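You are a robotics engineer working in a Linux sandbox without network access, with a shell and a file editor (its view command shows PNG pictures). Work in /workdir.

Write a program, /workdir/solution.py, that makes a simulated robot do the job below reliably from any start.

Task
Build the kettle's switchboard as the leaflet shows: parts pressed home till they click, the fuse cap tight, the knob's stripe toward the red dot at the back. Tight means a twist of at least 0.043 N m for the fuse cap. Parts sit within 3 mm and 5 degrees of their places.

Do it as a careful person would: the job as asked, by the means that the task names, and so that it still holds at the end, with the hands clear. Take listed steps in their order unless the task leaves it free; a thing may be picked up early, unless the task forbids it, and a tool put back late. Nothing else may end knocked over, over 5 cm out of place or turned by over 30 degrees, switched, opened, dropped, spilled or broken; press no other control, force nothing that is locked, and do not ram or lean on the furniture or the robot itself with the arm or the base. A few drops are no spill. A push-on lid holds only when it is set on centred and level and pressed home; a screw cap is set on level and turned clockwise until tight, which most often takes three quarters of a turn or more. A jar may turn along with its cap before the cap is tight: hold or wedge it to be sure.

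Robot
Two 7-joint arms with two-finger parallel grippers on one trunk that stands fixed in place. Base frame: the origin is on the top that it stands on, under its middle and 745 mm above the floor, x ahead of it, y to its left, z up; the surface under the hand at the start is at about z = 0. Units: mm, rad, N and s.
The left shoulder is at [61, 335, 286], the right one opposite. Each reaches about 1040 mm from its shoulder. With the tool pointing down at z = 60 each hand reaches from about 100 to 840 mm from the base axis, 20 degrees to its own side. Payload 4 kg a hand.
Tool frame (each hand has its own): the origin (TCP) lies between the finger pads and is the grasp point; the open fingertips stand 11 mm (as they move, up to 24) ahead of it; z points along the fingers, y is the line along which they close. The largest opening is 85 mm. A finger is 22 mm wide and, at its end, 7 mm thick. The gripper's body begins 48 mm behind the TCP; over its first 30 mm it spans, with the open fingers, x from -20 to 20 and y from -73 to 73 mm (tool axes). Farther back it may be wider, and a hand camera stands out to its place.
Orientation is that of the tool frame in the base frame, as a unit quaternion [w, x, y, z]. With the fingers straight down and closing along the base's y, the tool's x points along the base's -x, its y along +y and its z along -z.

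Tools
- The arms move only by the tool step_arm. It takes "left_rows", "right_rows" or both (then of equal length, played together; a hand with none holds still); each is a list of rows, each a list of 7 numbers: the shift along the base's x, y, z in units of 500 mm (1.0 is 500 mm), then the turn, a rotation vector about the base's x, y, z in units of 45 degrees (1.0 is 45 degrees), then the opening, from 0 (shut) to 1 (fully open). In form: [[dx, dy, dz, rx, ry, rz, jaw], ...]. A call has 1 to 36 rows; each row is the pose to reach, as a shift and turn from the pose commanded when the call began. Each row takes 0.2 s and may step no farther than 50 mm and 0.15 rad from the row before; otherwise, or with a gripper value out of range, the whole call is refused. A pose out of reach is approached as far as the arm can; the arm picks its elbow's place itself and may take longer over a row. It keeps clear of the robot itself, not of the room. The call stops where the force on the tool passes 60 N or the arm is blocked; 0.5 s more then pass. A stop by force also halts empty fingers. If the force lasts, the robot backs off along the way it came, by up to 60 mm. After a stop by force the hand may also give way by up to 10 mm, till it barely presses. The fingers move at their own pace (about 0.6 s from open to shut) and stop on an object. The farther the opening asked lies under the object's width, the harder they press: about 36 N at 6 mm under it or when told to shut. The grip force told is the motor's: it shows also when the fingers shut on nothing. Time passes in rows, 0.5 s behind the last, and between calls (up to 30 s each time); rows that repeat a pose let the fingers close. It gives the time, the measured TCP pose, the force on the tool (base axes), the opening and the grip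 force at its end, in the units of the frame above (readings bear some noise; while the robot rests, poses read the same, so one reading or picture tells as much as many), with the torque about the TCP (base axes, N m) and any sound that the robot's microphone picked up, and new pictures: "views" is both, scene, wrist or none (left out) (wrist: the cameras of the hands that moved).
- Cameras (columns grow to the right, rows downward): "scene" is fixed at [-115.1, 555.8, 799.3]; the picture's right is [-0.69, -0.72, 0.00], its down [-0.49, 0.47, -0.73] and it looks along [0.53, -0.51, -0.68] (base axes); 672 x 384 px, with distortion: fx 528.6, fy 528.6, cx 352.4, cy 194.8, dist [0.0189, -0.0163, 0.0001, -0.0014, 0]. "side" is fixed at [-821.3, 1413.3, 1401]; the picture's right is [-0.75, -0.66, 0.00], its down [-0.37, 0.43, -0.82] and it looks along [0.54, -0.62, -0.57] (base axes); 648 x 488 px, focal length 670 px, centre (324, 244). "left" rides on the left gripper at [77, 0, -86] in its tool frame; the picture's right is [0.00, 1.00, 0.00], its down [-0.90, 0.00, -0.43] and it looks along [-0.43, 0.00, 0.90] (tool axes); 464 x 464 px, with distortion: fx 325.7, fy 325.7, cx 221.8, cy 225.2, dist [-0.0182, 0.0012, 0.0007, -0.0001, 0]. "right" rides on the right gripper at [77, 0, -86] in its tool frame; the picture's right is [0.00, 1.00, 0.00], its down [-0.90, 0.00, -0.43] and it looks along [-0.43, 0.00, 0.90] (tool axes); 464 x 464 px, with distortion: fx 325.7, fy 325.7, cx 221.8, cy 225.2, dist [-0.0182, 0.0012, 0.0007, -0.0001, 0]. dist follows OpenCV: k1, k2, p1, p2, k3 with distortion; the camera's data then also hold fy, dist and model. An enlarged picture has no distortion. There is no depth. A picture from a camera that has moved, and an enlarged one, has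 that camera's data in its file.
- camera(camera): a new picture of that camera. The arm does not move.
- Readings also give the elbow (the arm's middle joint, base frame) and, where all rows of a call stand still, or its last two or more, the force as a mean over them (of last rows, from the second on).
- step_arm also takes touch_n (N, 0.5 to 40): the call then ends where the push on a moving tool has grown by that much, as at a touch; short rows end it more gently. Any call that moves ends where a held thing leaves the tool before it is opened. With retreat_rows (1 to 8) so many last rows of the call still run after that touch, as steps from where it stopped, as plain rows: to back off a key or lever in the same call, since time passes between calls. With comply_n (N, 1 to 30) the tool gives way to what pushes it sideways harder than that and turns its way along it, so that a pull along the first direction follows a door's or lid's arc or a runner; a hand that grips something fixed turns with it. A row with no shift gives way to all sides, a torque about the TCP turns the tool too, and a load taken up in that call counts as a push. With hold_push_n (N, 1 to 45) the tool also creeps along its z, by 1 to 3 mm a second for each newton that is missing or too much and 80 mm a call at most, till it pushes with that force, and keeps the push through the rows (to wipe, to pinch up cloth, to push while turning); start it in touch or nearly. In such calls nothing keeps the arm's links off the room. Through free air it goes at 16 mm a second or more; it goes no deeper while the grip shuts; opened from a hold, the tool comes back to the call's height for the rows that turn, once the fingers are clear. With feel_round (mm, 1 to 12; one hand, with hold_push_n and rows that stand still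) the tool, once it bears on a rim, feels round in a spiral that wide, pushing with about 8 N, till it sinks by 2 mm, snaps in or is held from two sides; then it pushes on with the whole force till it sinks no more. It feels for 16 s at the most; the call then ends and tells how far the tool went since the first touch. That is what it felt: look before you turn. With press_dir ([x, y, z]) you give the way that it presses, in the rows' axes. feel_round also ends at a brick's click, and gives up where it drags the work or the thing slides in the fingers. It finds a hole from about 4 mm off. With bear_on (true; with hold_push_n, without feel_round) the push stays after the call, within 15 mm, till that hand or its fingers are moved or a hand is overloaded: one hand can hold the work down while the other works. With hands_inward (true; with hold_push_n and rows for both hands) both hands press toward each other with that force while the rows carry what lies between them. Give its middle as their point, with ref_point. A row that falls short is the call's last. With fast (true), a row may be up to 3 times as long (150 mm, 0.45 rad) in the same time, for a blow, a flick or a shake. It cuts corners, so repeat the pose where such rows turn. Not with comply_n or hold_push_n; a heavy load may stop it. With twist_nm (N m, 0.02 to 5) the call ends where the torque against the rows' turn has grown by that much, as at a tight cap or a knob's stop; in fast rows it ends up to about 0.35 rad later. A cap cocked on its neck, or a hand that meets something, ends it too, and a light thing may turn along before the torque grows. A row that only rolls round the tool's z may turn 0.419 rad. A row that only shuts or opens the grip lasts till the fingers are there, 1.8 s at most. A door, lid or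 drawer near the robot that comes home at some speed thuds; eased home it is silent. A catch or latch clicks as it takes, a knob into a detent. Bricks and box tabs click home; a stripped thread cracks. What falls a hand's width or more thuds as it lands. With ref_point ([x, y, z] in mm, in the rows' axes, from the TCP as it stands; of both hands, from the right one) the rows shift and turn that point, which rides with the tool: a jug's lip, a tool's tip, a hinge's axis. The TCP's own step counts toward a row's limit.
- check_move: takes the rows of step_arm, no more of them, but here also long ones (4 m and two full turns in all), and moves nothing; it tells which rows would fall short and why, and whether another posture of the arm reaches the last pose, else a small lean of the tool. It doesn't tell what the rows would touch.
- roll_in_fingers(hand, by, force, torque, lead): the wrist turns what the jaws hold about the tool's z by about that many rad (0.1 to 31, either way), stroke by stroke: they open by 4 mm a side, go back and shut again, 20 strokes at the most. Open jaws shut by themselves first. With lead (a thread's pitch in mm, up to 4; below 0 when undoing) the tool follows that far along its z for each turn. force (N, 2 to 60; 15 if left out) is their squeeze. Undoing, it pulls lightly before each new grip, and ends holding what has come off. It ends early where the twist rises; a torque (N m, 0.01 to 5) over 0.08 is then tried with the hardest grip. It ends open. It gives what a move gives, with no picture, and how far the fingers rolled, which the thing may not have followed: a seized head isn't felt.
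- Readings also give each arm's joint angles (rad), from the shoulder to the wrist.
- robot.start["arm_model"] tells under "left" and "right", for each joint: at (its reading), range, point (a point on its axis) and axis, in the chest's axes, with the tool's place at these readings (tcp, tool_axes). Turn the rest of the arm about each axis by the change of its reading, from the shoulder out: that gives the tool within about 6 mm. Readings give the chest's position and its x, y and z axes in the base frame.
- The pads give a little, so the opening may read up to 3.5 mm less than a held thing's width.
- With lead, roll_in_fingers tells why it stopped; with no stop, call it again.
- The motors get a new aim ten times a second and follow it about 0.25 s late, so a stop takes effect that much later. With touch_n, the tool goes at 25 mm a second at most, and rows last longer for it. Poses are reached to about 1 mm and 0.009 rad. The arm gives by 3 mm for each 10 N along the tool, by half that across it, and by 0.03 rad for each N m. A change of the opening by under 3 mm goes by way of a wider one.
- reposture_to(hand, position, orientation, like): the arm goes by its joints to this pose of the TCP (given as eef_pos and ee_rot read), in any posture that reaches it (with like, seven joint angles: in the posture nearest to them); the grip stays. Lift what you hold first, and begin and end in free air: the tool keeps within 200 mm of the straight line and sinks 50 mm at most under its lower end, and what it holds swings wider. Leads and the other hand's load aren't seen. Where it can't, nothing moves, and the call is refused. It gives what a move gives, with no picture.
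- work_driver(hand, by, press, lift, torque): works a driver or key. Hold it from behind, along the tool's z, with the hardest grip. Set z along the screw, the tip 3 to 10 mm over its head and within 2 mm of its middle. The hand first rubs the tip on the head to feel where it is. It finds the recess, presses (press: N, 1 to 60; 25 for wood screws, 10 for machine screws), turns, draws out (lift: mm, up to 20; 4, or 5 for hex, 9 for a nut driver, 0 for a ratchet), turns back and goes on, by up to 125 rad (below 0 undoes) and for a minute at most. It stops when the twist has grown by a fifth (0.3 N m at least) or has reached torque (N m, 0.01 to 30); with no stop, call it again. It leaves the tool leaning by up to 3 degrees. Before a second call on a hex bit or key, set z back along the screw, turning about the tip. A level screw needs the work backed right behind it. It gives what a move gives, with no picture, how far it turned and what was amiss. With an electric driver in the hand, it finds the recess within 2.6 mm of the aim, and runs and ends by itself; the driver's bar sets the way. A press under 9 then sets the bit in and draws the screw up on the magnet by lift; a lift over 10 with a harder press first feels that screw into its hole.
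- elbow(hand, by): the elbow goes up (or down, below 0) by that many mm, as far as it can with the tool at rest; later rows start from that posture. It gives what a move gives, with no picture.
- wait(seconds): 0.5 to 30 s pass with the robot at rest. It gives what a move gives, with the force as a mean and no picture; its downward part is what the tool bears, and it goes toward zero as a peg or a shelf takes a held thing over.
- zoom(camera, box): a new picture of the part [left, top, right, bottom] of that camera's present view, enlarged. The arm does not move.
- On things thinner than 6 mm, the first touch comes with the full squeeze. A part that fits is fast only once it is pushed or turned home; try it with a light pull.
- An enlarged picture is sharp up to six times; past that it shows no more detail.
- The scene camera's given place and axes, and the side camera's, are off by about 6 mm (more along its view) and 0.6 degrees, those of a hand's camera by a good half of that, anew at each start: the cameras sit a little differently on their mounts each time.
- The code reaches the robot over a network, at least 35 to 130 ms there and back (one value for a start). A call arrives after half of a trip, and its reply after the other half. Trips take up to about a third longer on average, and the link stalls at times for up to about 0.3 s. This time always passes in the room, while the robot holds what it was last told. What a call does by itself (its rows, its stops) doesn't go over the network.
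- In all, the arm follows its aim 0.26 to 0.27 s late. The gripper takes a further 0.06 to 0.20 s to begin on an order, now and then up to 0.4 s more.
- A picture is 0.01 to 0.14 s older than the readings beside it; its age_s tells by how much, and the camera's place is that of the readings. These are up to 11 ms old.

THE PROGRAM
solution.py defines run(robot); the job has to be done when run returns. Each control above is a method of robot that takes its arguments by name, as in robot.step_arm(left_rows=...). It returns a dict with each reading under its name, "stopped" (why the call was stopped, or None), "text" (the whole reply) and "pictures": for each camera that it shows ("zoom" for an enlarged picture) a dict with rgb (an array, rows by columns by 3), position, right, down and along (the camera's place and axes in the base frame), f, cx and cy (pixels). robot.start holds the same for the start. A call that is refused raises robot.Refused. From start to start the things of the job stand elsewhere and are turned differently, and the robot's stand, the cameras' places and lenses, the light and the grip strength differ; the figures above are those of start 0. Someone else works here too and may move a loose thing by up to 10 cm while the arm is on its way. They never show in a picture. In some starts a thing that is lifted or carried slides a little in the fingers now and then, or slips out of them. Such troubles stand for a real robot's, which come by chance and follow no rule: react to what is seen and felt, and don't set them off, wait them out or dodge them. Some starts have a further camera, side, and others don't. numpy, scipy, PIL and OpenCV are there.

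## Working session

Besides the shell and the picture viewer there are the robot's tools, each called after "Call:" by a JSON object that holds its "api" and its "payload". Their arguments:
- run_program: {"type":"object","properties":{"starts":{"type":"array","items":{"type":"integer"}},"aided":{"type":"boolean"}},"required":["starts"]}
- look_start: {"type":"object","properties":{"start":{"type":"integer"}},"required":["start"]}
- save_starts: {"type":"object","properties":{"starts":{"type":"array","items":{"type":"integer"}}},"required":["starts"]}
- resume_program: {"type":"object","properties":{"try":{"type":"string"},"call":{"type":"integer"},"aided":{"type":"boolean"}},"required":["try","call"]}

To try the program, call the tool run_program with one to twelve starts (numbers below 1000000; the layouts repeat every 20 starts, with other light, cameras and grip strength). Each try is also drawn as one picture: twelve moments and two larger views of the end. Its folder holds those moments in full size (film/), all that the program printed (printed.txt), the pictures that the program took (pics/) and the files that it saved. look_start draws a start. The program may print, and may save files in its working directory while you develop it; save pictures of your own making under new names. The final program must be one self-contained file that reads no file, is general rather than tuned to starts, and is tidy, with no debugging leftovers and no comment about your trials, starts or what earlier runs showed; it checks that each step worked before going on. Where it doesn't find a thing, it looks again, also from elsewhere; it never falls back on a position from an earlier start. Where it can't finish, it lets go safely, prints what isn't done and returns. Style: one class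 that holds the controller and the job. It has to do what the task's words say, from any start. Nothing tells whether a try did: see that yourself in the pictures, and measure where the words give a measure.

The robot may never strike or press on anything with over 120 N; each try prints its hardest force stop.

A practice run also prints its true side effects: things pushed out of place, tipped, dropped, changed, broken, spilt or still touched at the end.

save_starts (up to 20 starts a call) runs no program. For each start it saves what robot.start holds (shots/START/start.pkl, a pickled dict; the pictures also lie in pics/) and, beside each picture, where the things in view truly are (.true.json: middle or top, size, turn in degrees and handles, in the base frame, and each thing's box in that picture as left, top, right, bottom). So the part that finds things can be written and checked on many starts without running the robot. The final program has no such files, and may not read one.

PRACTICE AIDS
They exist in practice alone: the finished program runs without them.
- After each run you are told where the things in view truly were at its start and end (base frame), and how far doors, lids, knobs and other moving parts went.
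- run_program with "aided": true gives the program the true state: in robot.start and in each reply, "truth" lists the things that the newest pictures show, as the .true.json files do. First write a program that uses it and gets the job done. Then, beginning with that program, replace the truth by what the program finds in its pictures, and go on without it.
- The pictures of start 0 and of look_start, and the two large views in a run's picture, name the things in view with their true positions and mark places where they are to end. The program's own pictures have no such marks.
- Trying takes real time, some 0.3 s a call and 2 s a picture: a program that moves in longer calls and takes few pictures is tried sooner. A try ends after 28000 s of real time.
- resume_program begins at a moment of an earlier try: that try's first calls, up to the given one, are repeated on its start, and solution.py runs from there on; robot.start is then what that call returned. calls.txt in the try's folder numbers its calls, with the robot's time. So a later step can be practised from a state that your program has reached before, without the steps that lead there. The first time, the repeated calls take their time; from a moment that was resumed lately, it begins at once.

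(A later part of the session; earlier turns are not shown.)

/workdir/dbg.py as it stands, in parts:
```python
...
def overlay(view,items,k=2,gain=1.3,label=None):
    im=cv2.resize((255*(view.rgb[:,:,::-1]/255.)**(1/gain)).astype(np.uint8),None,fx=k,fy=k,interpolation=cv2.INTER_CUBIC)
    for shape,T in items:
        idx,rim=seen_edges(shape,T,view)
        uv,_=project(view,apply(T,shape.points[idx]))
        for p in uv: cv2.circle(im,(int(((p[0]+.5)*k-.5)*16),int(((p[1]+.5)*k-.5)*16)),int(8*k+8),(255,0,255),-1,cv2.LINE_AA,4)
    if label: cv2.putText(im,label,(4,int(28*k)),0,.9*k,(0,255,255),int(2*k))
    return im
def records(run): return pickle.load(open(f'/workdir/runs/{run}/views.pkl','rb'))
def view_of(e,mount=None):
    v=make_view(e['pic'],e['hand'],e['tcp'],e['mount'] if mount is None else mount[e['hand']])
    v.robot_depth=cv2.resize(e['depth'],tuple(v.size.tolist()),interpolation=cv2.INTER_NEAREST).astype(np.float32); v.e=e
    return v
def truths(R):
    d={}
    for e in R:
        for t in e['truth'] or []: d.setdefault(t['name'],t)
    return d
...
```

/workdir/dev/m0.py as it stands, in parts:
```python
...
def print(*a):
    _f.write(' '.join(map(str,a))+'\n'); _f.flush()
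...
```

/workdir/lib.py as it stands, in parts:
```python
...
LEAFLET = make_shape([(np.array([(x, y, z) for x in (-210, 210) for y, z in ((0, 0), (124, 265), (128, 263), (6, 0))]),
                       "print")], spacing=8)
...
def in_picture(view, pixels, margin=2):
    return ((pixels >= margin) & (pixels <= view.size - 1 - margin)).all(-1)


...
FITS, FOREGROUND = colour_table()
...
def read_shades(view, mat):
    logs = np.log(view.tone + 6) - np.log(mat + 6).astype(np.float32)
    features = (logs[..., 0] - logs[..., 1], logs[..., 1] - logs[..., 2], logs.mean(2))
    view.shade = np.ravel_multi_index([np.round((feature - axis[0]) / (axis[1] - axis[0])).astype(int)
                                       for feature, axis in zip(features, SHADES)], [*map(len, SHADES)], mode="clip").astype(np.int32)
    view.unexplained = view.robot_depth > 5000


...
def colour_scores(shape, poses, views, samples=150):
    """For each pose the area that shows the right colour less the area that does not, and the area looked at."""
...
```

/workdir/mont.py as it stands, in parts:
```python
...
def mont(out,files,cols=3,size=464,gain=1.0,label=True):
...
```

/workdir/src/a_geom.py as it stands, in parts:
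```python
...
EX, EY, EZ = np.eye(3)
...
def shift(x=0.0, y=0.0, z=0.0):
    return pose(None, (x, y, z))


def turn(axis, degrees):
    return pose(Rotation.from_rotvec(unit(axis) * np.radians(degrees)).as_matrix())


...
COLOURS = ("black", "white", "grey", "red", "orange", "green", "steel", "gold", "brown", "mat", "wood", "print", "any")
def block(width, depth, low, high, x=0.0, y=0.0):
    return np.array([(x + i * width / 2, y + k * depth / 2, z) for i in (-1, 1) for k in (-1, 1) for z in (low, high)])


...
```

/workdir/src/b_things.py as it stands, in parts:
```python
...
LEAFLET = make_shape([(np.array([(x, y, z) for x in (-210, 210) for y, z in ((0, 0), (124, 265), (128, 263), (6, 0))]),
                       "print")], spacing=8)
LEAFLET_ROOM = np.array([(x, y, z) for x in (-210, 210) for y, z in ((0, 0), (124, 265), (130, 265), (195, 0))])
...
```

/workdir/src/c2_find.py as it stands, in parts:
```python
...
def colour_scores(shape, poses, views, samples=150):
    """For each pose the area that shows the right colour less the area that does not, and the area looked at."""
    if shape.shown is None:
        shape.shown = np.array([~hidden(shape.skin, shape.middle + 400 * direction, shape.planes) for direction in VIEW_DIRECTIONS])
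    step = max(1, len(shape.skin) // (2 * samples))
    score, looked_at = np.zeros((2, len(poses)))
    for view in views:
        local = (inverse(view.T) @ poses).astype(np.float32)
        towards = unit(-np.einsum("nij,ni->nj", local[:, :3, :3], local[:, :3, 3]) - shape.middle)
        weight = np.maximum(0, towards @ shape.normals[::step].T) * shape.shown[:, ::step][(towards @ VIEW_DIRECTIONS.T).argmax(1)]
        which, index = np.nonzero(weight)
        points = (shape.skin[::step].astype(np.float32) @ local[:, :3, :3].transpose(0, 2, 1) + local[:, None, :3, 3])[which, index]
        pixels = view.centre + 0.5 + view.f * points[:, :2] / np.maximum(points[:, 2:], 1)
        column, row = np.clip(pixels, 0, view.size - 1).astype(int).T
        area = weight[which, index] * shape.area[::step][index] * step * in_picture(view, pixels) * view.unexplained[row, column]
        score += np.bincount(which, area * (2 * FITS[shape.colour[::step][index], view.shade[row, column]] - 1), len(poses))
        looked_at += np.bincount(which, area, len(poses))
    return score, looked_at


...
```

```bash
cd /workdir; cat dbg.py; cat build2.sh; cat dev2/log.py; cat dev2/d1.py; cat mock.py; cat /tmp/cal.py /tmp/big.py
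```

```text
import sys,pickle,glob,time
src=''.join(open(f).read()+'\n\n' for f in sorted(glob.glob('/workdir/src/[a-x]*.py')))+''.join(open(f).read() for f in sorted(glob.glob('/workdir/src/y*.py')))
open('/workdir/lib.py','w').write(src)
sys.path.insert(0,'/workdir')
from lib import *
from mont import mont
np.set_printoptions(precision=3,suppress=True,linewidth=170)
def overlay(view,items,k=2,gain=1.3,label=None):
    im=cv2.resize((255*(view.rgb[:,:,::-1]/255.)**(1/gain)).astype(np.uint8),None,fx=k,fy=k,interpolation=cv2.INTER_CUBIC)
    for shape,T in items:
        idx,rim=seen_edges(shape,T,view)
        uv,_=project(view,apply(T,shape.points[idx]))
        for p in uv: cv2.circle(im,(int(((p[0]+.5)*k-.5)*16),int(((p[1]+.5)*k-.5)*16)),int(8*k+8),(255,0,255),-1,cv2.LINE_AA,4)
    if label: cv2.putText(im,label,(4,int(28*k)),0,.9*k,(0,255,255),int(2*k))
    return im
def records(run): return pickle.load(open(f'/workdir/runs/{run}/views.pkl','rb'))
def view_of(e,mount=None):
    v=make_view(e['pic'],e['hand'],e['tcp'],e['mount'] if mount is None else mount[e['hand']])
    v.robot_depth=cv2.resize(e['depth'],tuple(v.size.tolist()),interpolation=cv2.INTER_NEAREST).astype(np.float32); v.e=e
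    return v
def truths(R):
    d={}
    for e in R:
        for t in e['truth'] or []: d.setdefault(t['name'],t)
    return d
DATA=[22,24,27,28,30,31,32,33,34,35,37,39]
cd /workdir; (for f in src/[a-x]*.py; do cat $f; printf '\n\n'; done; cat src/y*.py; cat dev2/log.py; for n in "$@"; do cat dev2/$n.py; done) > solution.py; python3 -c "import ast;ast.parse(open('solution.py').read())"

import time as _time, pickle as _pickle, sys as _sys
_f=open('log.txt','w'); _t0=_time.time(); _views=[]
def note(*a):
    _f.write(' '.join(map(str,a))+'\n'); _f.flush()
np.set_printoptions(precision=2,suppress=True,linewidth=200)
_order=Builder.order
def _logged(self,control,**a):
    c0=_time.process_time(); cpu=c0-getattr(self,'_cpu',c0)
    f=_sys._getframe(1); names=[]
    while f and len(names)<6: names.append(f.f_code.co_name); f=f.f_back
    who='<'.join([n for n in names if n not in('follow','move','<genexpr>','<module>','run')][:2])
    try: ok=_order(self,control,**a)
    except Exception as e:
        note('REFUSED',control,who,str(e)[:300]); raise
    r=self.reply; self._n=getattr(self,'_n',0)+1
    h=a.get('hand') or a.get('camera') or ('left' if 'left_rows' in a else 'right')
    extra={k:v for k,v in a.items() if k not in('left_rows','right_rows','hand','camera','position','orientation','like')}
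    rows=len(a.get(h+'_rows',[]))
    txt=' | '.join(l for l in r['text'].split('\n') if l and not l.startswith(('left_','right_','chest','time_s','head pan')) and 'joints allow' not in l) if control!='zoom' else ''
    if control=='zoom': note(f"#{self._n} t={r['time_s']} cpu={cpu:.1f} zoom {h} v{len(_views)} {who}")
    else: note(f"#{self._n} t={r['time_s']} cpu={cpu:.1f} {control[:4]} {h} {rows} {who} {extra or ''} p={r[h+'_eef_pos']} F={r[h+'_force']} M={r[h+'_torque']} w={r[h+'_width']} q={np.round(r[h+'_joint angles'],1).tolist()} {txt[:260]}")
    self._cpu=_time.process_time()
    return ok
def _depth():
    n=0; f=_sys._getframe()
    while f: n+=1; f=f.f_back
    return n-1
Builder.order=_logged
_look=Builder.look
class _Tap:
    def __init__(self,robot): self._r=robot; self.last=None
    def __getattr__(self,n): return getattr(self._r,n)
    def zoom(self,**a):
        self.last=self._r.zoom(**a); return self.last
_init=Builder.__init__
def _init2(self,robot): _init(self,_Tap(robot))
Builder.__init__=_init2
def _looked(self,hand,point=None,size=None):
    c0=_time.process_time(); cpu=c0-getattr(self,'_cpu',c0)
    v=_look(self,hand,point,size); self._n=getattr(self,'_n',0)+1
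    p=dict(self.robot.last['pictures']['zoom']); self.truth=self.robot.last.get('truth')
    note(f"#{self._n} cpu={cpu:.1f} zoom {hand} v{len(_views)} {_sys._getframe(1).f_code.co_name} {point if point is None else np.round(point)} {size}"); self._cpu=_time.process_time()
    _views.append(dict(pic=p,hand=hand,tcp=self.measured(hand)[:3,3],mount=self.mount[hand],truth=self.truth,point=point,size=size,who=_sys._getframe(1).f_code.co_name,
        depth=np.minimum(v.robot_depth,6e4).astype(np.uint16)[::2,::2].copy(),width=self.width(hand),time=self.reply['time_s'],n=self._n,case=self.case,loose=dict(self.loose),built=list(self.built),held=self.held and (self.held.part.name,self.held.T)))
    v.number=len(_views)-1
    return v
Builder.look=_looked
def dump():
    import zlib
    open('views.pkl','wb').write(_pickle.dumps(_views)); note('real',round(_time.time()-_t0))
def run(robot):
    try: job(robot)
    finally: dump()
def job(robot):
    b=Builder(robot); truth={}
    def learn():
        for t in getattr(b,'truth',None) or b.reply.get('truth') or []: truth.setdefault(t['name'],t)
    learn(); rng=np.random.default_rng(0)
    def visit(h,T,zooms=True):
        ok=b.travel(h,T)
        if not ok: note('NO WAY',h,T[:3,3])
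        v=b.look(h); learn()
        if not zooms: return
        for n,t in truth.items():
            if n in('leaflet','green work board'): continue
            P=np.array(t['centre'],float); big=n in('switchboard case','cover frame')
            if in_sight(v,P[None])[0] and in_picture(v,project(v,P)[0],15): b.look(h,P+rng.normal(0,3,3),320 if big else 90)
    for h in HANDS: b.move(h,raised(b.aim[h],330))
    sides=(('left',1),('right',-1)) if b.aim['left'][1,3]<-b.aim['right'][1,3] else (('right',-1),('left',1))
    for h,s in sides: visit(h,camera_over(430,s*400-20,430,lean=25))
    for h,s in sides: visit(h,camera_over(430,s*140-20,430,lean=25))
    c=truth['switchboard case']['centre']; b.case=shift(c[0],c[1],59)@turn(EZ,-90); b.board=shift(c[0]-40,c[1],9)@turn(EZ,-90)
    l=truth['leaflet']; b.leaflet=shift(*l['centre'][:2],0)@turn(EZ,l['yaw'])@shift(0,-97)
    for h,s in sides: visit(h,camera_over(300,s*140-20,430))
    for h,s in sides: visit(h,camera_over(300,s*400-20,430))
    for h,s in sides:
        visit(h,camera_over(c[0]+60,c[1],290),False)
        visit(h,camera_over(c[0],c[1]-s*80,270,yaw=90*s),False)
        if not b.travel(h,upright_tool(330,s*450,300)): note('NO WAY park')
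"""Kinematic stand-in for the robot, for checking the program's logic offline."""
import sys,pickle,os
sys.path.insert(0,'/workdir')
import numpy as np
import solution as S
from solution import *
from truth import things
class Refused(Exception): pass
class Mock:
    Refused=Refused
    def __init__(self,s):
        os.chdir('/workdir'); st=pickle.load(open(f'shots/{s}/start.pkl','rb')); self.truth=list(things(s).values()); os.chdir('/tmp')
        self.start=st; st['truth']=self.truth; self.t=0
        chest=pose(np.array(st["chest axes"]).T,st["chest position"])
        self.arms={h:make_arm(st['arm_model'][h],chest) for h in HANDS}
        self.q={h:np.array(st[h+'_joint angles']) for h in HANDS}; self.w={h:85. for h in HANDS}; self.T={}
        for h in HANDS:
            w,x,y,z=st[h+'_ee_rot']; self.T[h]=pose(Rotation.from_quat([x,y,z,w]).as_matrix(),st[h+'_eef_pos'])
        self.swings=0
    def reply(self,text='',stopped=None):
        r=dict(text=text,stopped=stopped,time_s=round(self.t,1))
        for h in HANDS:
            x,y,z,w=Rotation.from_matrix(self.T[h][:3,:3]).as_quat()
            r.update({h+'_eef_pos':self.T[h][:3,3].round(1).tolist(),h+'_ee_rot':[w,x,y,z],h+'_force':[0,0,0],h+'_torque':[0,0,0],h+'_width':round(self.w[h],1),h+'_joint angles':self.q[h].tolist(),h+'_grasp_force':0})
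        return r
    def step_arm(self,left_rows=None,right_rows=None,**o):
        self.t+=0.6
        for h,rows in (('left',left_rows),('right',right_rows)):
            if not rows: continue
            assert 1<=len(rows)<=36
            A=self.T[h]
            for r in rows:
                r=np.array(r); T=pose(twist([*r[3:6]*np.pi/4,0,0,0])[:3,:3]@A[:3,:3],A[:3,3]+r[:3]*500); d,a=gap(T,self.T[h])
                assert d<=50 and np.radians(a)<=.15 and 0<=r[6]<=1,(d,a,r)
                q,ok=solve_joints(self.arms[h],T[None],self.q[h][None],8); self.t+=.2
                if not ok[0]: return self.reply('out of reach')
                self.q[h]=q[0]; self.T[h]=T; self.w[h]=r[6]*85
        return self.reply()
    def reposture_to(self,hand,position,orientation,like):
        w,x,y,z=orientation; self.T[hand]=pose(Rotation.from_quat([x,y,z,w]).as_matrix(),position)
        self.t+=1.5+2*np.abs(self.q[hand]-like).max(); self.q[hand]=np.array(like); self.swings+=1
        return self.reply()
    def zoom(self,camera,box):
        assert min(box)>=0 and max(box)<=464 and box[2]>box[0] and box[3]>box[1],box
        C=self.T[camera]@CAMERA_IN_TOOL; p=self.start['pictures'][camera]; k=464/(box[2]-box[0])
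        return dict(truth=self.truth,pictures=dict(zoom=dict(rgb=np.zeros((464,464,3),np.uint8),position=C[:3,3],right=C[:3,0],down=C[:3,1],along=C[:3,2],f=p['f']*k,cx=(p['cx']-box[0])*k,cy=(p['cy']-box[1])*k)))
if __name__=='__main__':
    import time
    for s in map(int,sys.argv[1:]):
        m=Mock(s); t=time.time(); S._views.clear(); S.note('=== start',s); S.run(m); print(s,'sim',round(m.t),'cpu',round(time.time()-t,1),'swings',m.swings,'views',len(S._views))
import sys; sys.path.insert(0,'/workdir')
from dbg import *
out={}
for s in DATA:
    R=records(f'018_start{s}'); t=truths(R); c=t['switchboard case']['centre']; case=shift(c[0],c[1],59)@turn(EZ,-90)
    V=[view_of(e) for e in R]
    near=[v for v in V[-4:]]; far=[v for v in V if v.e['size']==320 and np.linalg.norm(v.e['point']-c)<20]
    t0=time.time(); M,C,used=calibrate(near+far,dict.fromkeys(HANDS,CAMERA_IN_TOOL),case); dt=time.time()-t0
    out[s]=(M,C)
    d=lambda M:' '.join(str(np.r_[np.degrees(rotvec(inverse(CAMERA_IN_TOOL)@M[h])),(inverse(CAMERA_IN_TOOL)@M[h])[:3,3]].round(2)) for h in HANDS)
    res=[]
    for v in near+far:
        v.T=v.tool@M[v.hand]; T=fit_pose(CASE,C,[v],(1.5,1,.6),(30,30,.02,.02,.02,.02)); res.append((inverse(C)@T)[:3,3])
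    print(s,len(far),len(used),round(dt,1),d(M),'case',(C[:3,3]-case[:3,3]).round(2),round(np.degrees(rotvec(inverse(case)@C))[2],2),'res',np.abs(res).max(0).round(2))
    M2,C2,_=calibrate([view_of(v.e) for v in near],dict.fromkeys(HANDS,CAMERA_IN_TOOL),case); print('     near only',d(M2),(C2[:3,3]-case[:3,3]).round(2))
pickle.dump(out,open('/tmp/cal.pkl','wb'))
import sys; sys.path.insert(0,'/workdir')
from dbg import *
cal=pickle.load(open('/tmp/cal.pkl','rb')); ims=[]; OUT={}
for s in DATA:
    R=records(f'018_start{s}'); t=truths(R); W=[view_of(e,cal[s][0]) for e in R if e['point'] is None]; t0=time.time()
    two=W[2:4]; mat={v.hand:mat_colour(v) for v in two}
    for v in W: read_shades(v,mat[v.hand])
    P=np.vstack([on_level(v,np.argwhere((FITS[COLOURS.index('mat')][v.shade]>.7)&v.unexplained)[::20,::-1],9) for v in two])
    c=(np.percentile(P,2,0)+np.percentile(P,98,0))/2
    B,sb=find_level(BOARD,shift(c[0],c[1],9)@turn(EZ,-90),(50,90,15),two)
    C,sc=find_level(CASE,B@shift(0,40,50),(110,110,20),two)
    L,sl=find_level(LEAFLET,B@shift(90,175,-9),(70,200,10),two)
    F,sf=find_level(PARTS['cover frame'].shape,B@FRAME_REST,(60,110,15),W[2:6])
    l=t['leaflet']; LF=shift(*l['centre'][:2],0)@turn(EZ,l['yaw'])@shift(0,-97)
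    e=lambda T,c,yaw:(T[:2,3]-c[:2]).round(1).tolist()+[round(float(np.degrees(rotvec(T)[2])-yaw),1)]
    print(s,round(time.time()-t0,1),'board',e(B,t['green work board']['centre'],-90),round(sb,2),'case',e(C,t['switchboard case']['centre'],-90),round(sc,2),'leaf',e(L,LF[:2,3],l['yaw']),round(sl,2),'frame',e(F,t['cover frame']['centre'],-90),round(sf,2))
    OUT[s]=(mat,B,C,L,F)
    if s in(27,30):
        for v in W[:8]:
            explain(v,dict(board=(BOARD,B),case=(CASE,C),leaflet=(LEAFLET,L),frame=(PARTS["cover frame"].shape,F)),4)
            im=overlay(v,[(BOARD,B),(CASE,C),(LEAFLET,L),(PARTS['cover frame'].shape,F)],1,1); im[~v.unexplained]//=2
            for sp in find_spots(v,B):
                u,d=project(v,sp.point); cv2.circle(im,tuple(int(x) for x in u),int(sp.size/2*v.f/d)+3,(0,255,255),1)
            ims.append(im)
pickle.dump(OUT,open('/tmp/big.pkl','wb'))
mont('/tmp/m.png',ims,4,440)
```

```bash
cd /workdir; cp /tmp/cal.py /tmp/big.py dev2/ 2>/dev/null; mkdir -p keep; cp /tmp/cal.pkl /tmp/big.pkl /tmp/poses.pkl keep/; python3 /tmp/big.py; cat mont.py; cat truth.py
```

```text
22 9.1 board [-1.6, -0.2, -0.0] 0.54 case [0.1, 0.2, 0.2] 0.83 leaf [39.3, 9.9, 1.3] 0.28 frame [-0.5, -0.2, -0.0] 0.73
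24 7.6 board [-1.6, -0.1, -0.1] 0.52 case [0.4, 0.6, 0.1] 0.84 leaf [2.9, -0.8, 0.4] 0.8 frame [0.4, 0.2, 0.1] 0.7
27 6.9 board [3.1, 0.5, 0.3] 0.49 case [0.3, 0.3, 0.1] 0.82 leaf [39.5, -8.4, 3.8] 0.38 frame [0.8, 0.3, 0.2] 0.73
28 8.3 board [-0.5, -0.8, -0.2] 0.53 case [0.3, 0.0, 0.1] 0.82 leaf [20.3, 17.2, -5.6] 0.41 frame [0.7, -0.1, 0.1] 0.73
30 8.5 board [1.7, 0.4, -0.6] 0.51 case [0.3, 0.5, -0.2] 0.68 leaf [49.2, 21.8, -1.2] 0.31 frame [0.5, 0.5, -0.1] 0.7
31 7.4 board [2.8, -0.5, -0.4] 0.53 case [0.1, -0.2, -0.2] 0.72 leaf [39.7, -8.9, 0.9] 0.45 frame [0.7, -0.1, -0.2] 0.68
32 5.5 board [-1.0, 0.0, -0.2] 0.47 case [0.3, -0.0, -0.1] 0.83 leaf [3.3, 0.5, -0.2] 0.76 frame [0.7, 0.1, -0.0] 0.72
33 4.9 board [2.3, -0.8, -0.6] 0.47 case [0.3, -0.2, -0.1] 0.7 leaf [51.6, 0.9, -0.5] 0.47 frame [0.6, 0.1, -0.1] 0.7
34 4.4 board [-2.1, -0.2, -0.3] 0.47 case [-0.1, 0.2, 0.0] 0.85 leaf [1.9, 4.0, 0.0] 0.75 frame [0.3, 0.2, 0.1] 0.78
35 7.4 board [2.9, 0.5, 0.3] 0.58 case [0.1, 0.1, 0.1] 0.81 leaf [57.1, -3.6, -2.8] 0.32 frame [0.3, -0.2, -0.0] 0.75
37 6.7 board [-1.2, -0.3, -0.4] 0.56 case [0.1, 0.2, 0.1] 0.75 leaf [55.9, 24.9, -4.4] 0.35 frame [0.4, -0.0, 0.1] 0.68
39 5.2 board [1.8, -0.1, -0.6] 0.52 case [0.3, 0.1, -0.2] 0.7 leaf [39.3, -6.6, 1.1] 0.36 frame [0.5, 0.3, -0.2] 0.72
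import cv2,numpy as np,sys,os
def mont(out,files,cols=3,size=464,gain=1.0,label=True):
    ims=[]
    for f in files:
        im=cv2.imread(f) if isinstance(f,str) else f
        k=size/max(im.shape[:2]); im=cv2.resize(im,None,fx=k,fy=k,interpolation=cv2.INTER_CUBIC if k>1 else cv2.INTER_AREA)
        if gain!=1: im=(255*(im/255.)**(1/gain)).astype(np.uint8)
        c=np.zeros((size,size,3),np.uint8); c[:im.shape[0],:im.shape[1]]=im[:size,:size]
        if label and isinstance(f,str): cv2.putText(c,os.path.basename(f)[:-4],(3,14),0,.45,(0,255,255),1)
        ims.append(c)
    while len(ims)%cols: ims.append(np.zeros((size,size,3),np.uint8))
    cv2.imwrite(out,np.vstack([np.hstack(ims[i:i+cols]) for i in range(0,len(ims),cols)]))
if __name__=='__main__':
    mont(sys.argv[1],sys.argv[5:],int(sys.argv[2]),int(sys.argv[3]),float(sys.argv[4]))
import json,glob
def things(s):
    d={}
    for f in glob.glob(f'shots/{s}/pics/*.true.json'):
        for t in json.load(open(f))['things']:
            d[t['name']]=t
    return d
if __name__=='__main__':
    import pickle
    for s in range(20):
        st=pickle.load(open(f'shots/{s}/start.pkl','rb'))
        print('---',s,st['left_eef_pos'],st['right_eef_pos'],st['left_ee_rot'],st['right_ee_rot'],st['chest position'],list(st['pictures']))
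        for n,t in sorted(things(s).items()):
            print('  ',n,t['centre'],t['size'],t['yaw'],t['tilt'],t['foot_top_z'],{k:v for k,v in t.items() if k not in('name','centre','size','yaw','tilt','foot_top_z','box')} or '')
```

View /tmp/m.png

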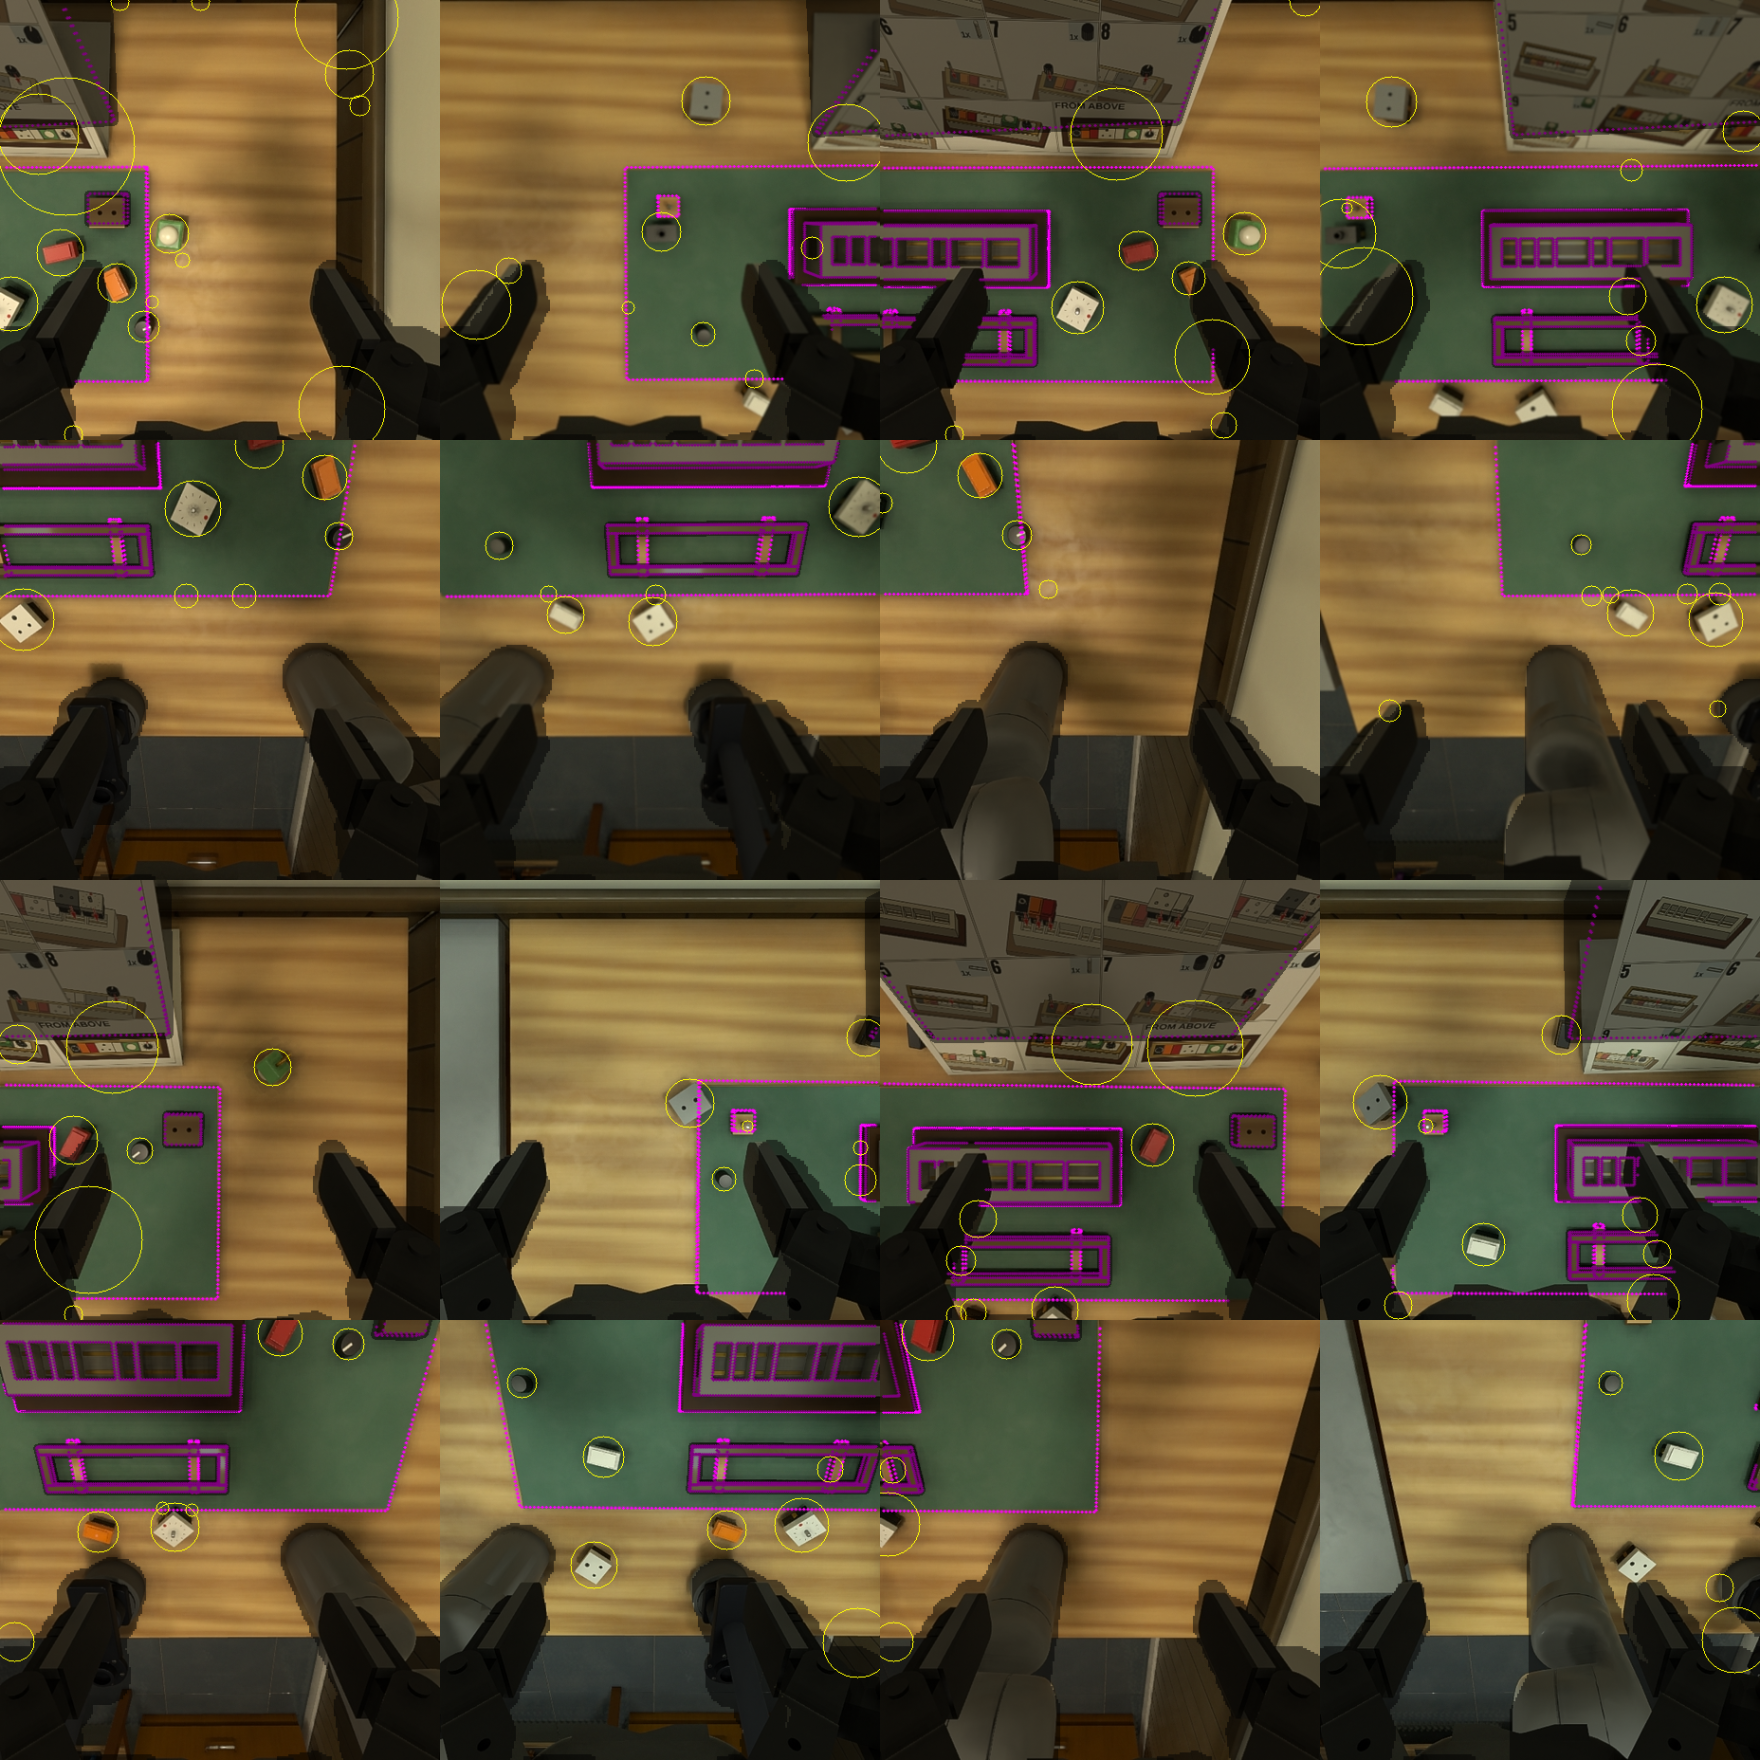

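```bash
cd /workdir; python3 - <<'E'
import re
p='src/c2_find.py'; s=open(p).read()
s=s.replace("""        area = weight[which, index] * shape.area[::step][index] * step * in_picture(view, pixels) * view.unexplained[row, column]
""","""        area = weight[which, index] * shape.area[::step][index] * step * (view.T[2, 3] / np.maximum(points[:, 2], 50)) ** 2
        area *= in_picture(view, pixels) & view.unexplained[row, column]
""")
open(p,'w').write(s)
E
sed -i 's/if s in(27,30)/if s in(37,35)/' /tmp/big.py; python3 /tmp/big.py
```

```text
22 6.3 board [-0.7, -0.5, -0.2] 0.53 case [0.2, 0.2, 0.1] 0.84 leaf [18.5, 13.0, -5.7] 0.37 frame [-0.5, -0.2, -0.0] 0.73
24 3.8 board [-1.6, -0.1, -0.1] 0.52 case [0.4, 0.7, 0.1] 0.84 leaf [2.9, -0.9, 0.4] 0.8 frame [0.4, 0.2, 0.1] 0.7
27 3.4 board [3.1, 0.5, 0.3] 0.49 case [0.3, 0.3, 0.1] 0.82 leaf [2.3, 0.0, -0.2] 0.79 frame [0.8, 0.3, 0.2] 0.73
28 5.3 board [-0.5, -0.8, -0.2] 0.53 case [0.3, 0.0, 0.1] 0.82 leaf [2.9, -2.1, 0.3] 0.7 frame [0.7, -0.1, 0.1] 0.73
30 7.7 board [1.7, 0.4, -0.6] 0.51 case [0.3, 0.5, -0.2] 0.68 leaf [15.4, 24.4, -5.2] 0.42 frame [0.5, 0.5, -0.1] 0.7
31 4.8 board [2.8, -0.5, -0.4] 0.53 case [0.1, -0.2, -0.2] 0.72 leaf [1.4, 0.1, 0.1] 0.81 frame [0.6, -0.1, -0.2] 0.68
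32 4.6 board [-1.0, 0.1, -0.2] 0.47 case [0.3, -0.0, -0.1] 0.83 leaf [3.3, 0.5, -0.2] 0.77 frame [0.7, 0.1, -0.0] 0.72
33 4.0 board [2.3, -0.8, -0.6] 0.47 case [0.3, -0.2, -0.1] 0.7 leaf [1.9, -1.5, 0.4] 0.74 frame [0.6, 0.1, -0.1] 0.7
34 3.7 board [2.4, 0.6, 0.3] 0.55 case [-0.1, 0.3, 0.1] 0.84 leaf [1.7, 4.0, -0.0] 0.76 frame [0.3, 0.2, 0.1] 0.77
35 3.2 board [2.9, 0.5, 0.3] 0.58 case [0.1, 0.1, 0.1] 0.81 leaf [1.9, 4.1, -0.2] 0.74 frame [0.3, -0.2, -0.0] 0.75
37 4.0 board [-1.2, -0.3, -0.3] 0.56 case [0.1, 0.2, 0.1] 0.75 leaf [38.6, 29.0, -8.8] 0.29 frame [0.4, -0.1, 0.1] 0.68
39 4.6 board [0.0, 0.0, -0.3] 0.43 case [0.3, 0.1, -0.1] 0.7 leaf [1.3, 3.0, 0.0] 0.68 frame [0.6, 0.4, -0.2] 0.72
```

```bash
cd /workdir; cat > /tmp/lf.py <<'E'
import sys; sys.path.insert(0,'/workdir')
from dbg import *
cal=pickle.load(open('/tmp/cal.pkl','rb')); big=pickle.load(open('/tmp/big.pkl','rb')); ims=[]
for s in (22,30,37):
    R=records(f'018_start{s}'); t=truths(R); W=[view_of(e,cal[s][0]) for e in R if e['point'] is None]
    mat,B,C,L,F=big[s]
    for v in W: read_shades(v,mat[v.hand])
    l=t['leaflet']; LF=shift(*l['centre'][:2],0)@turn(EZ,l['yaw'])@shift(0,-97)
    print(s,colour_scores(LEAFLET,np.array([L,LF]),W[2:4],1000),l['yaw'])
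    for v in W[2:4]:
        ims.append(overlay(v,[(LEAFLET,L)],1,1)); ims.append(cv2.cvtColor((FITS[COLOURS.index('print')][v.shade]*255).astype(np.uint8),cv2.COLOR_GRAY2BGR))
mont('/tmp/m.png',ims,4,360)
E
python3 /tmp/lf.py
```

```text
22 (array([51199.429, 52003.375]), array([132520.142, 141721.307])) -91.0
30 (array([80562.363, 79857.08 ]), array([182311.337, 181763.637])) -88.0
37 (array([46077.897, 46545.886]), array([110869.765, 112212.371])) -88.0
```

View /tmp/m.png

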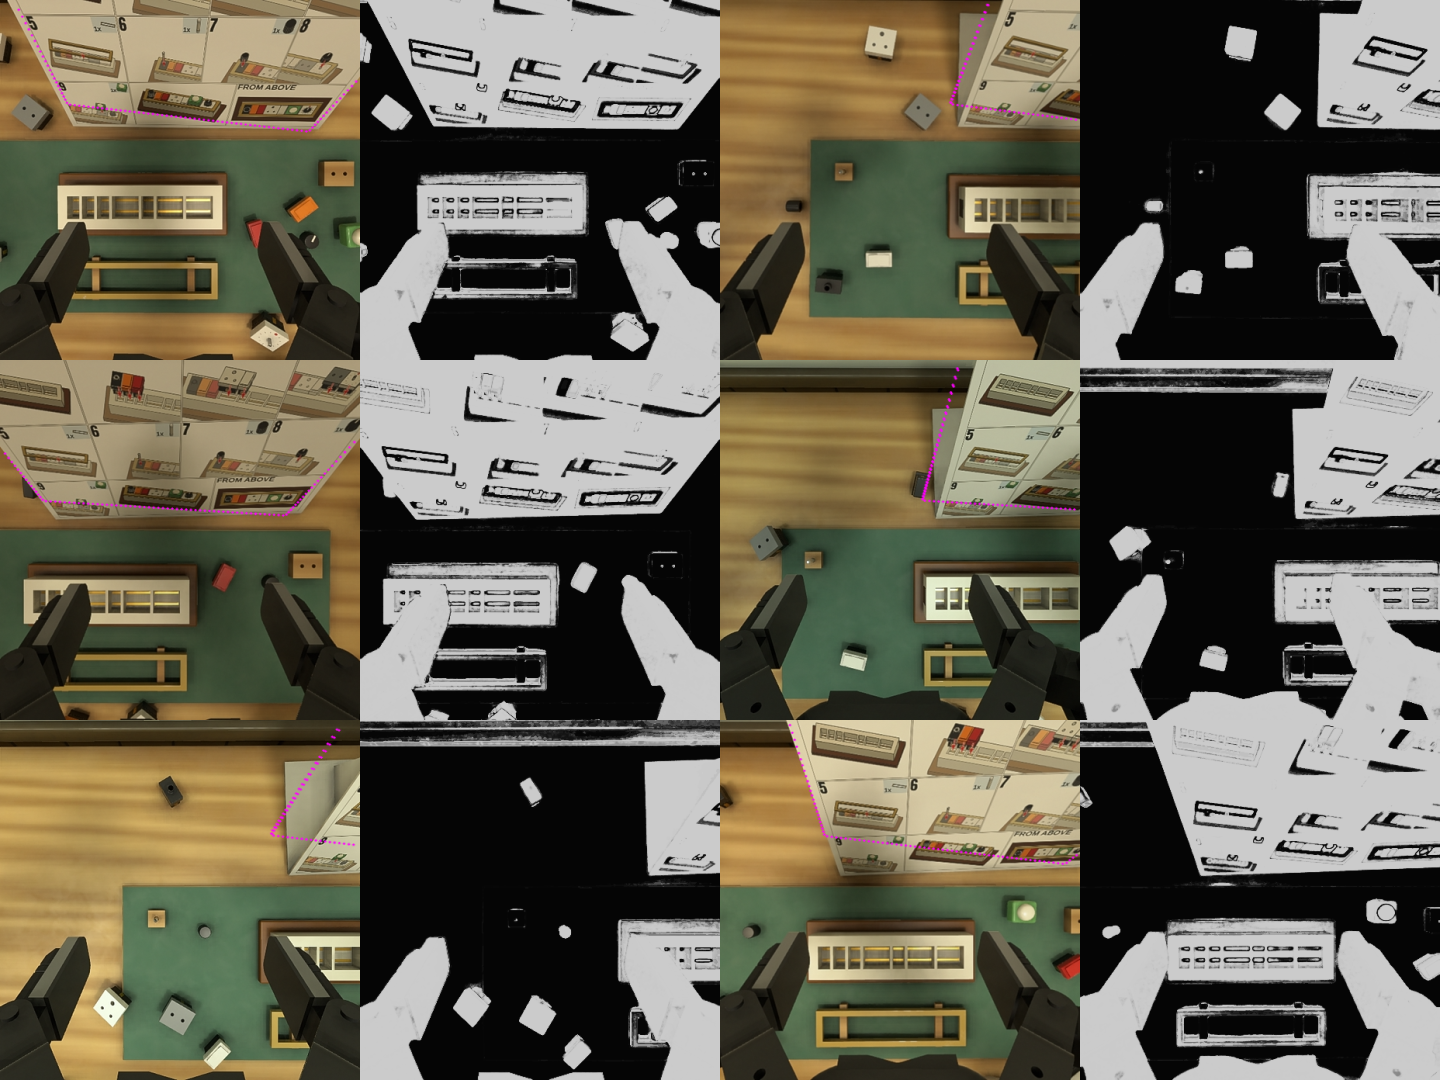

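```bash
cd /workdir; python3 - <<'E'
p='src/b_things.py'; s=open(p).read()
s=s.replace("""                       "print")], spacing=8)""","""                       "print"), (block(420, 189, 0, 1, y=100.5), "print")], spacing=8)""")
open(p,'w').write(s)
E
python3 /tmp/big.py
```

```text
22 9.5 board [-0.7, -0.5, -0.2] 0.53 case [0.2, 0.2, 0.1] 0.84 leaf [1.4, -0.4, 0.1] 0.73 frame [-0.5, -0.2, -0.0] 0.73
24 7.3 board [-1.6, -0.1, -0.1] 0.52 case [0.4, 0.7, 0.1] 0.84 leaf [2.9, -0.6, 0.4] 0.82 frame [0.4, 0.2, 0.1] 0.7
27 6.2 board [3.1, 0.5, 0.3] 0.49 case [0.3, 0.3, 0.1] 0.82 leaf [2.3, 0.0, -0.2] 0.79 frame [0.8, 0.3, 0.2] 0.73
28 6.4 board [-0.5, -0.8, -0.2] 0.53 case [0.3, 0.0, 0.1] 0.82 leaf [2.9, -1.7, 0.3] 0.71 frame [0.7, -0.1, 0.1] 0.73
30 6.2 board [1.7, 0.4, -0.6] 0.51 case [0.3, 0.5, -0.2] 0.68 leaf [1.3, 1.8, -0.4] 0.66 frame [0.5, 0.5, -0.1] 0.7
31 6.5 board [2.8, -0.5, -0.4] 0.53 case [0.1, -0.2, -0.2] 0.72 leaf [1.4, 0.1, 0.1] 0.81 frame [0.6, -0.1, -0.2] 0.68
32 4.3 board [-1.0, 0.1, -0.2] 0.47 case [0.3, -0.0, -0.1] 0.83 leaf [3.2, -0.3, -0.2] 0.78 frame [0.7, 0.1, -0.0] 0.72
33 4.1 board [2.3, -0.8, -0.6] 0.47 case [0.3, -0.2, -0.1] 0.7 leaf [1.9, -1.5, 0.4] 0.74 frame [0.6, 0.1, -0.1] 0.7
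34 4.2 board [2.4, 0.6, 0.3] 0.55 case [-0.1, 0.3, 0.1] 0.84 leaf [1.6, -0.3, 0.1] 0.82 frame [0.3, 0.2, 0.1] 0.77
35 3.7 board [2.9, 0.5, 0.3] 0.58 case [0.1, 0.1, 0.1] 0.81 leaf [1.9, -0.2, -0.1] 0.8 frame [0.3, -0.2, -0.0] 0.75
37 4.2 board [-1.2, -0.3, -0.3] 0.56 case [0.1, 0.2, 0.1] 0.75 leaf [1.6, -1.2, -0.1] 0.69 frame [0.4, -0.1, 0.1] 0.68
39 4.9 board [0.0, 0.0, -0.3] 0.43 case [0.3, 0.1, -0.1] 0.7 leaf [2.5, 12.8, -1.1] 0.35 frame [0.6, 0.4, -0.2] 0.72
```

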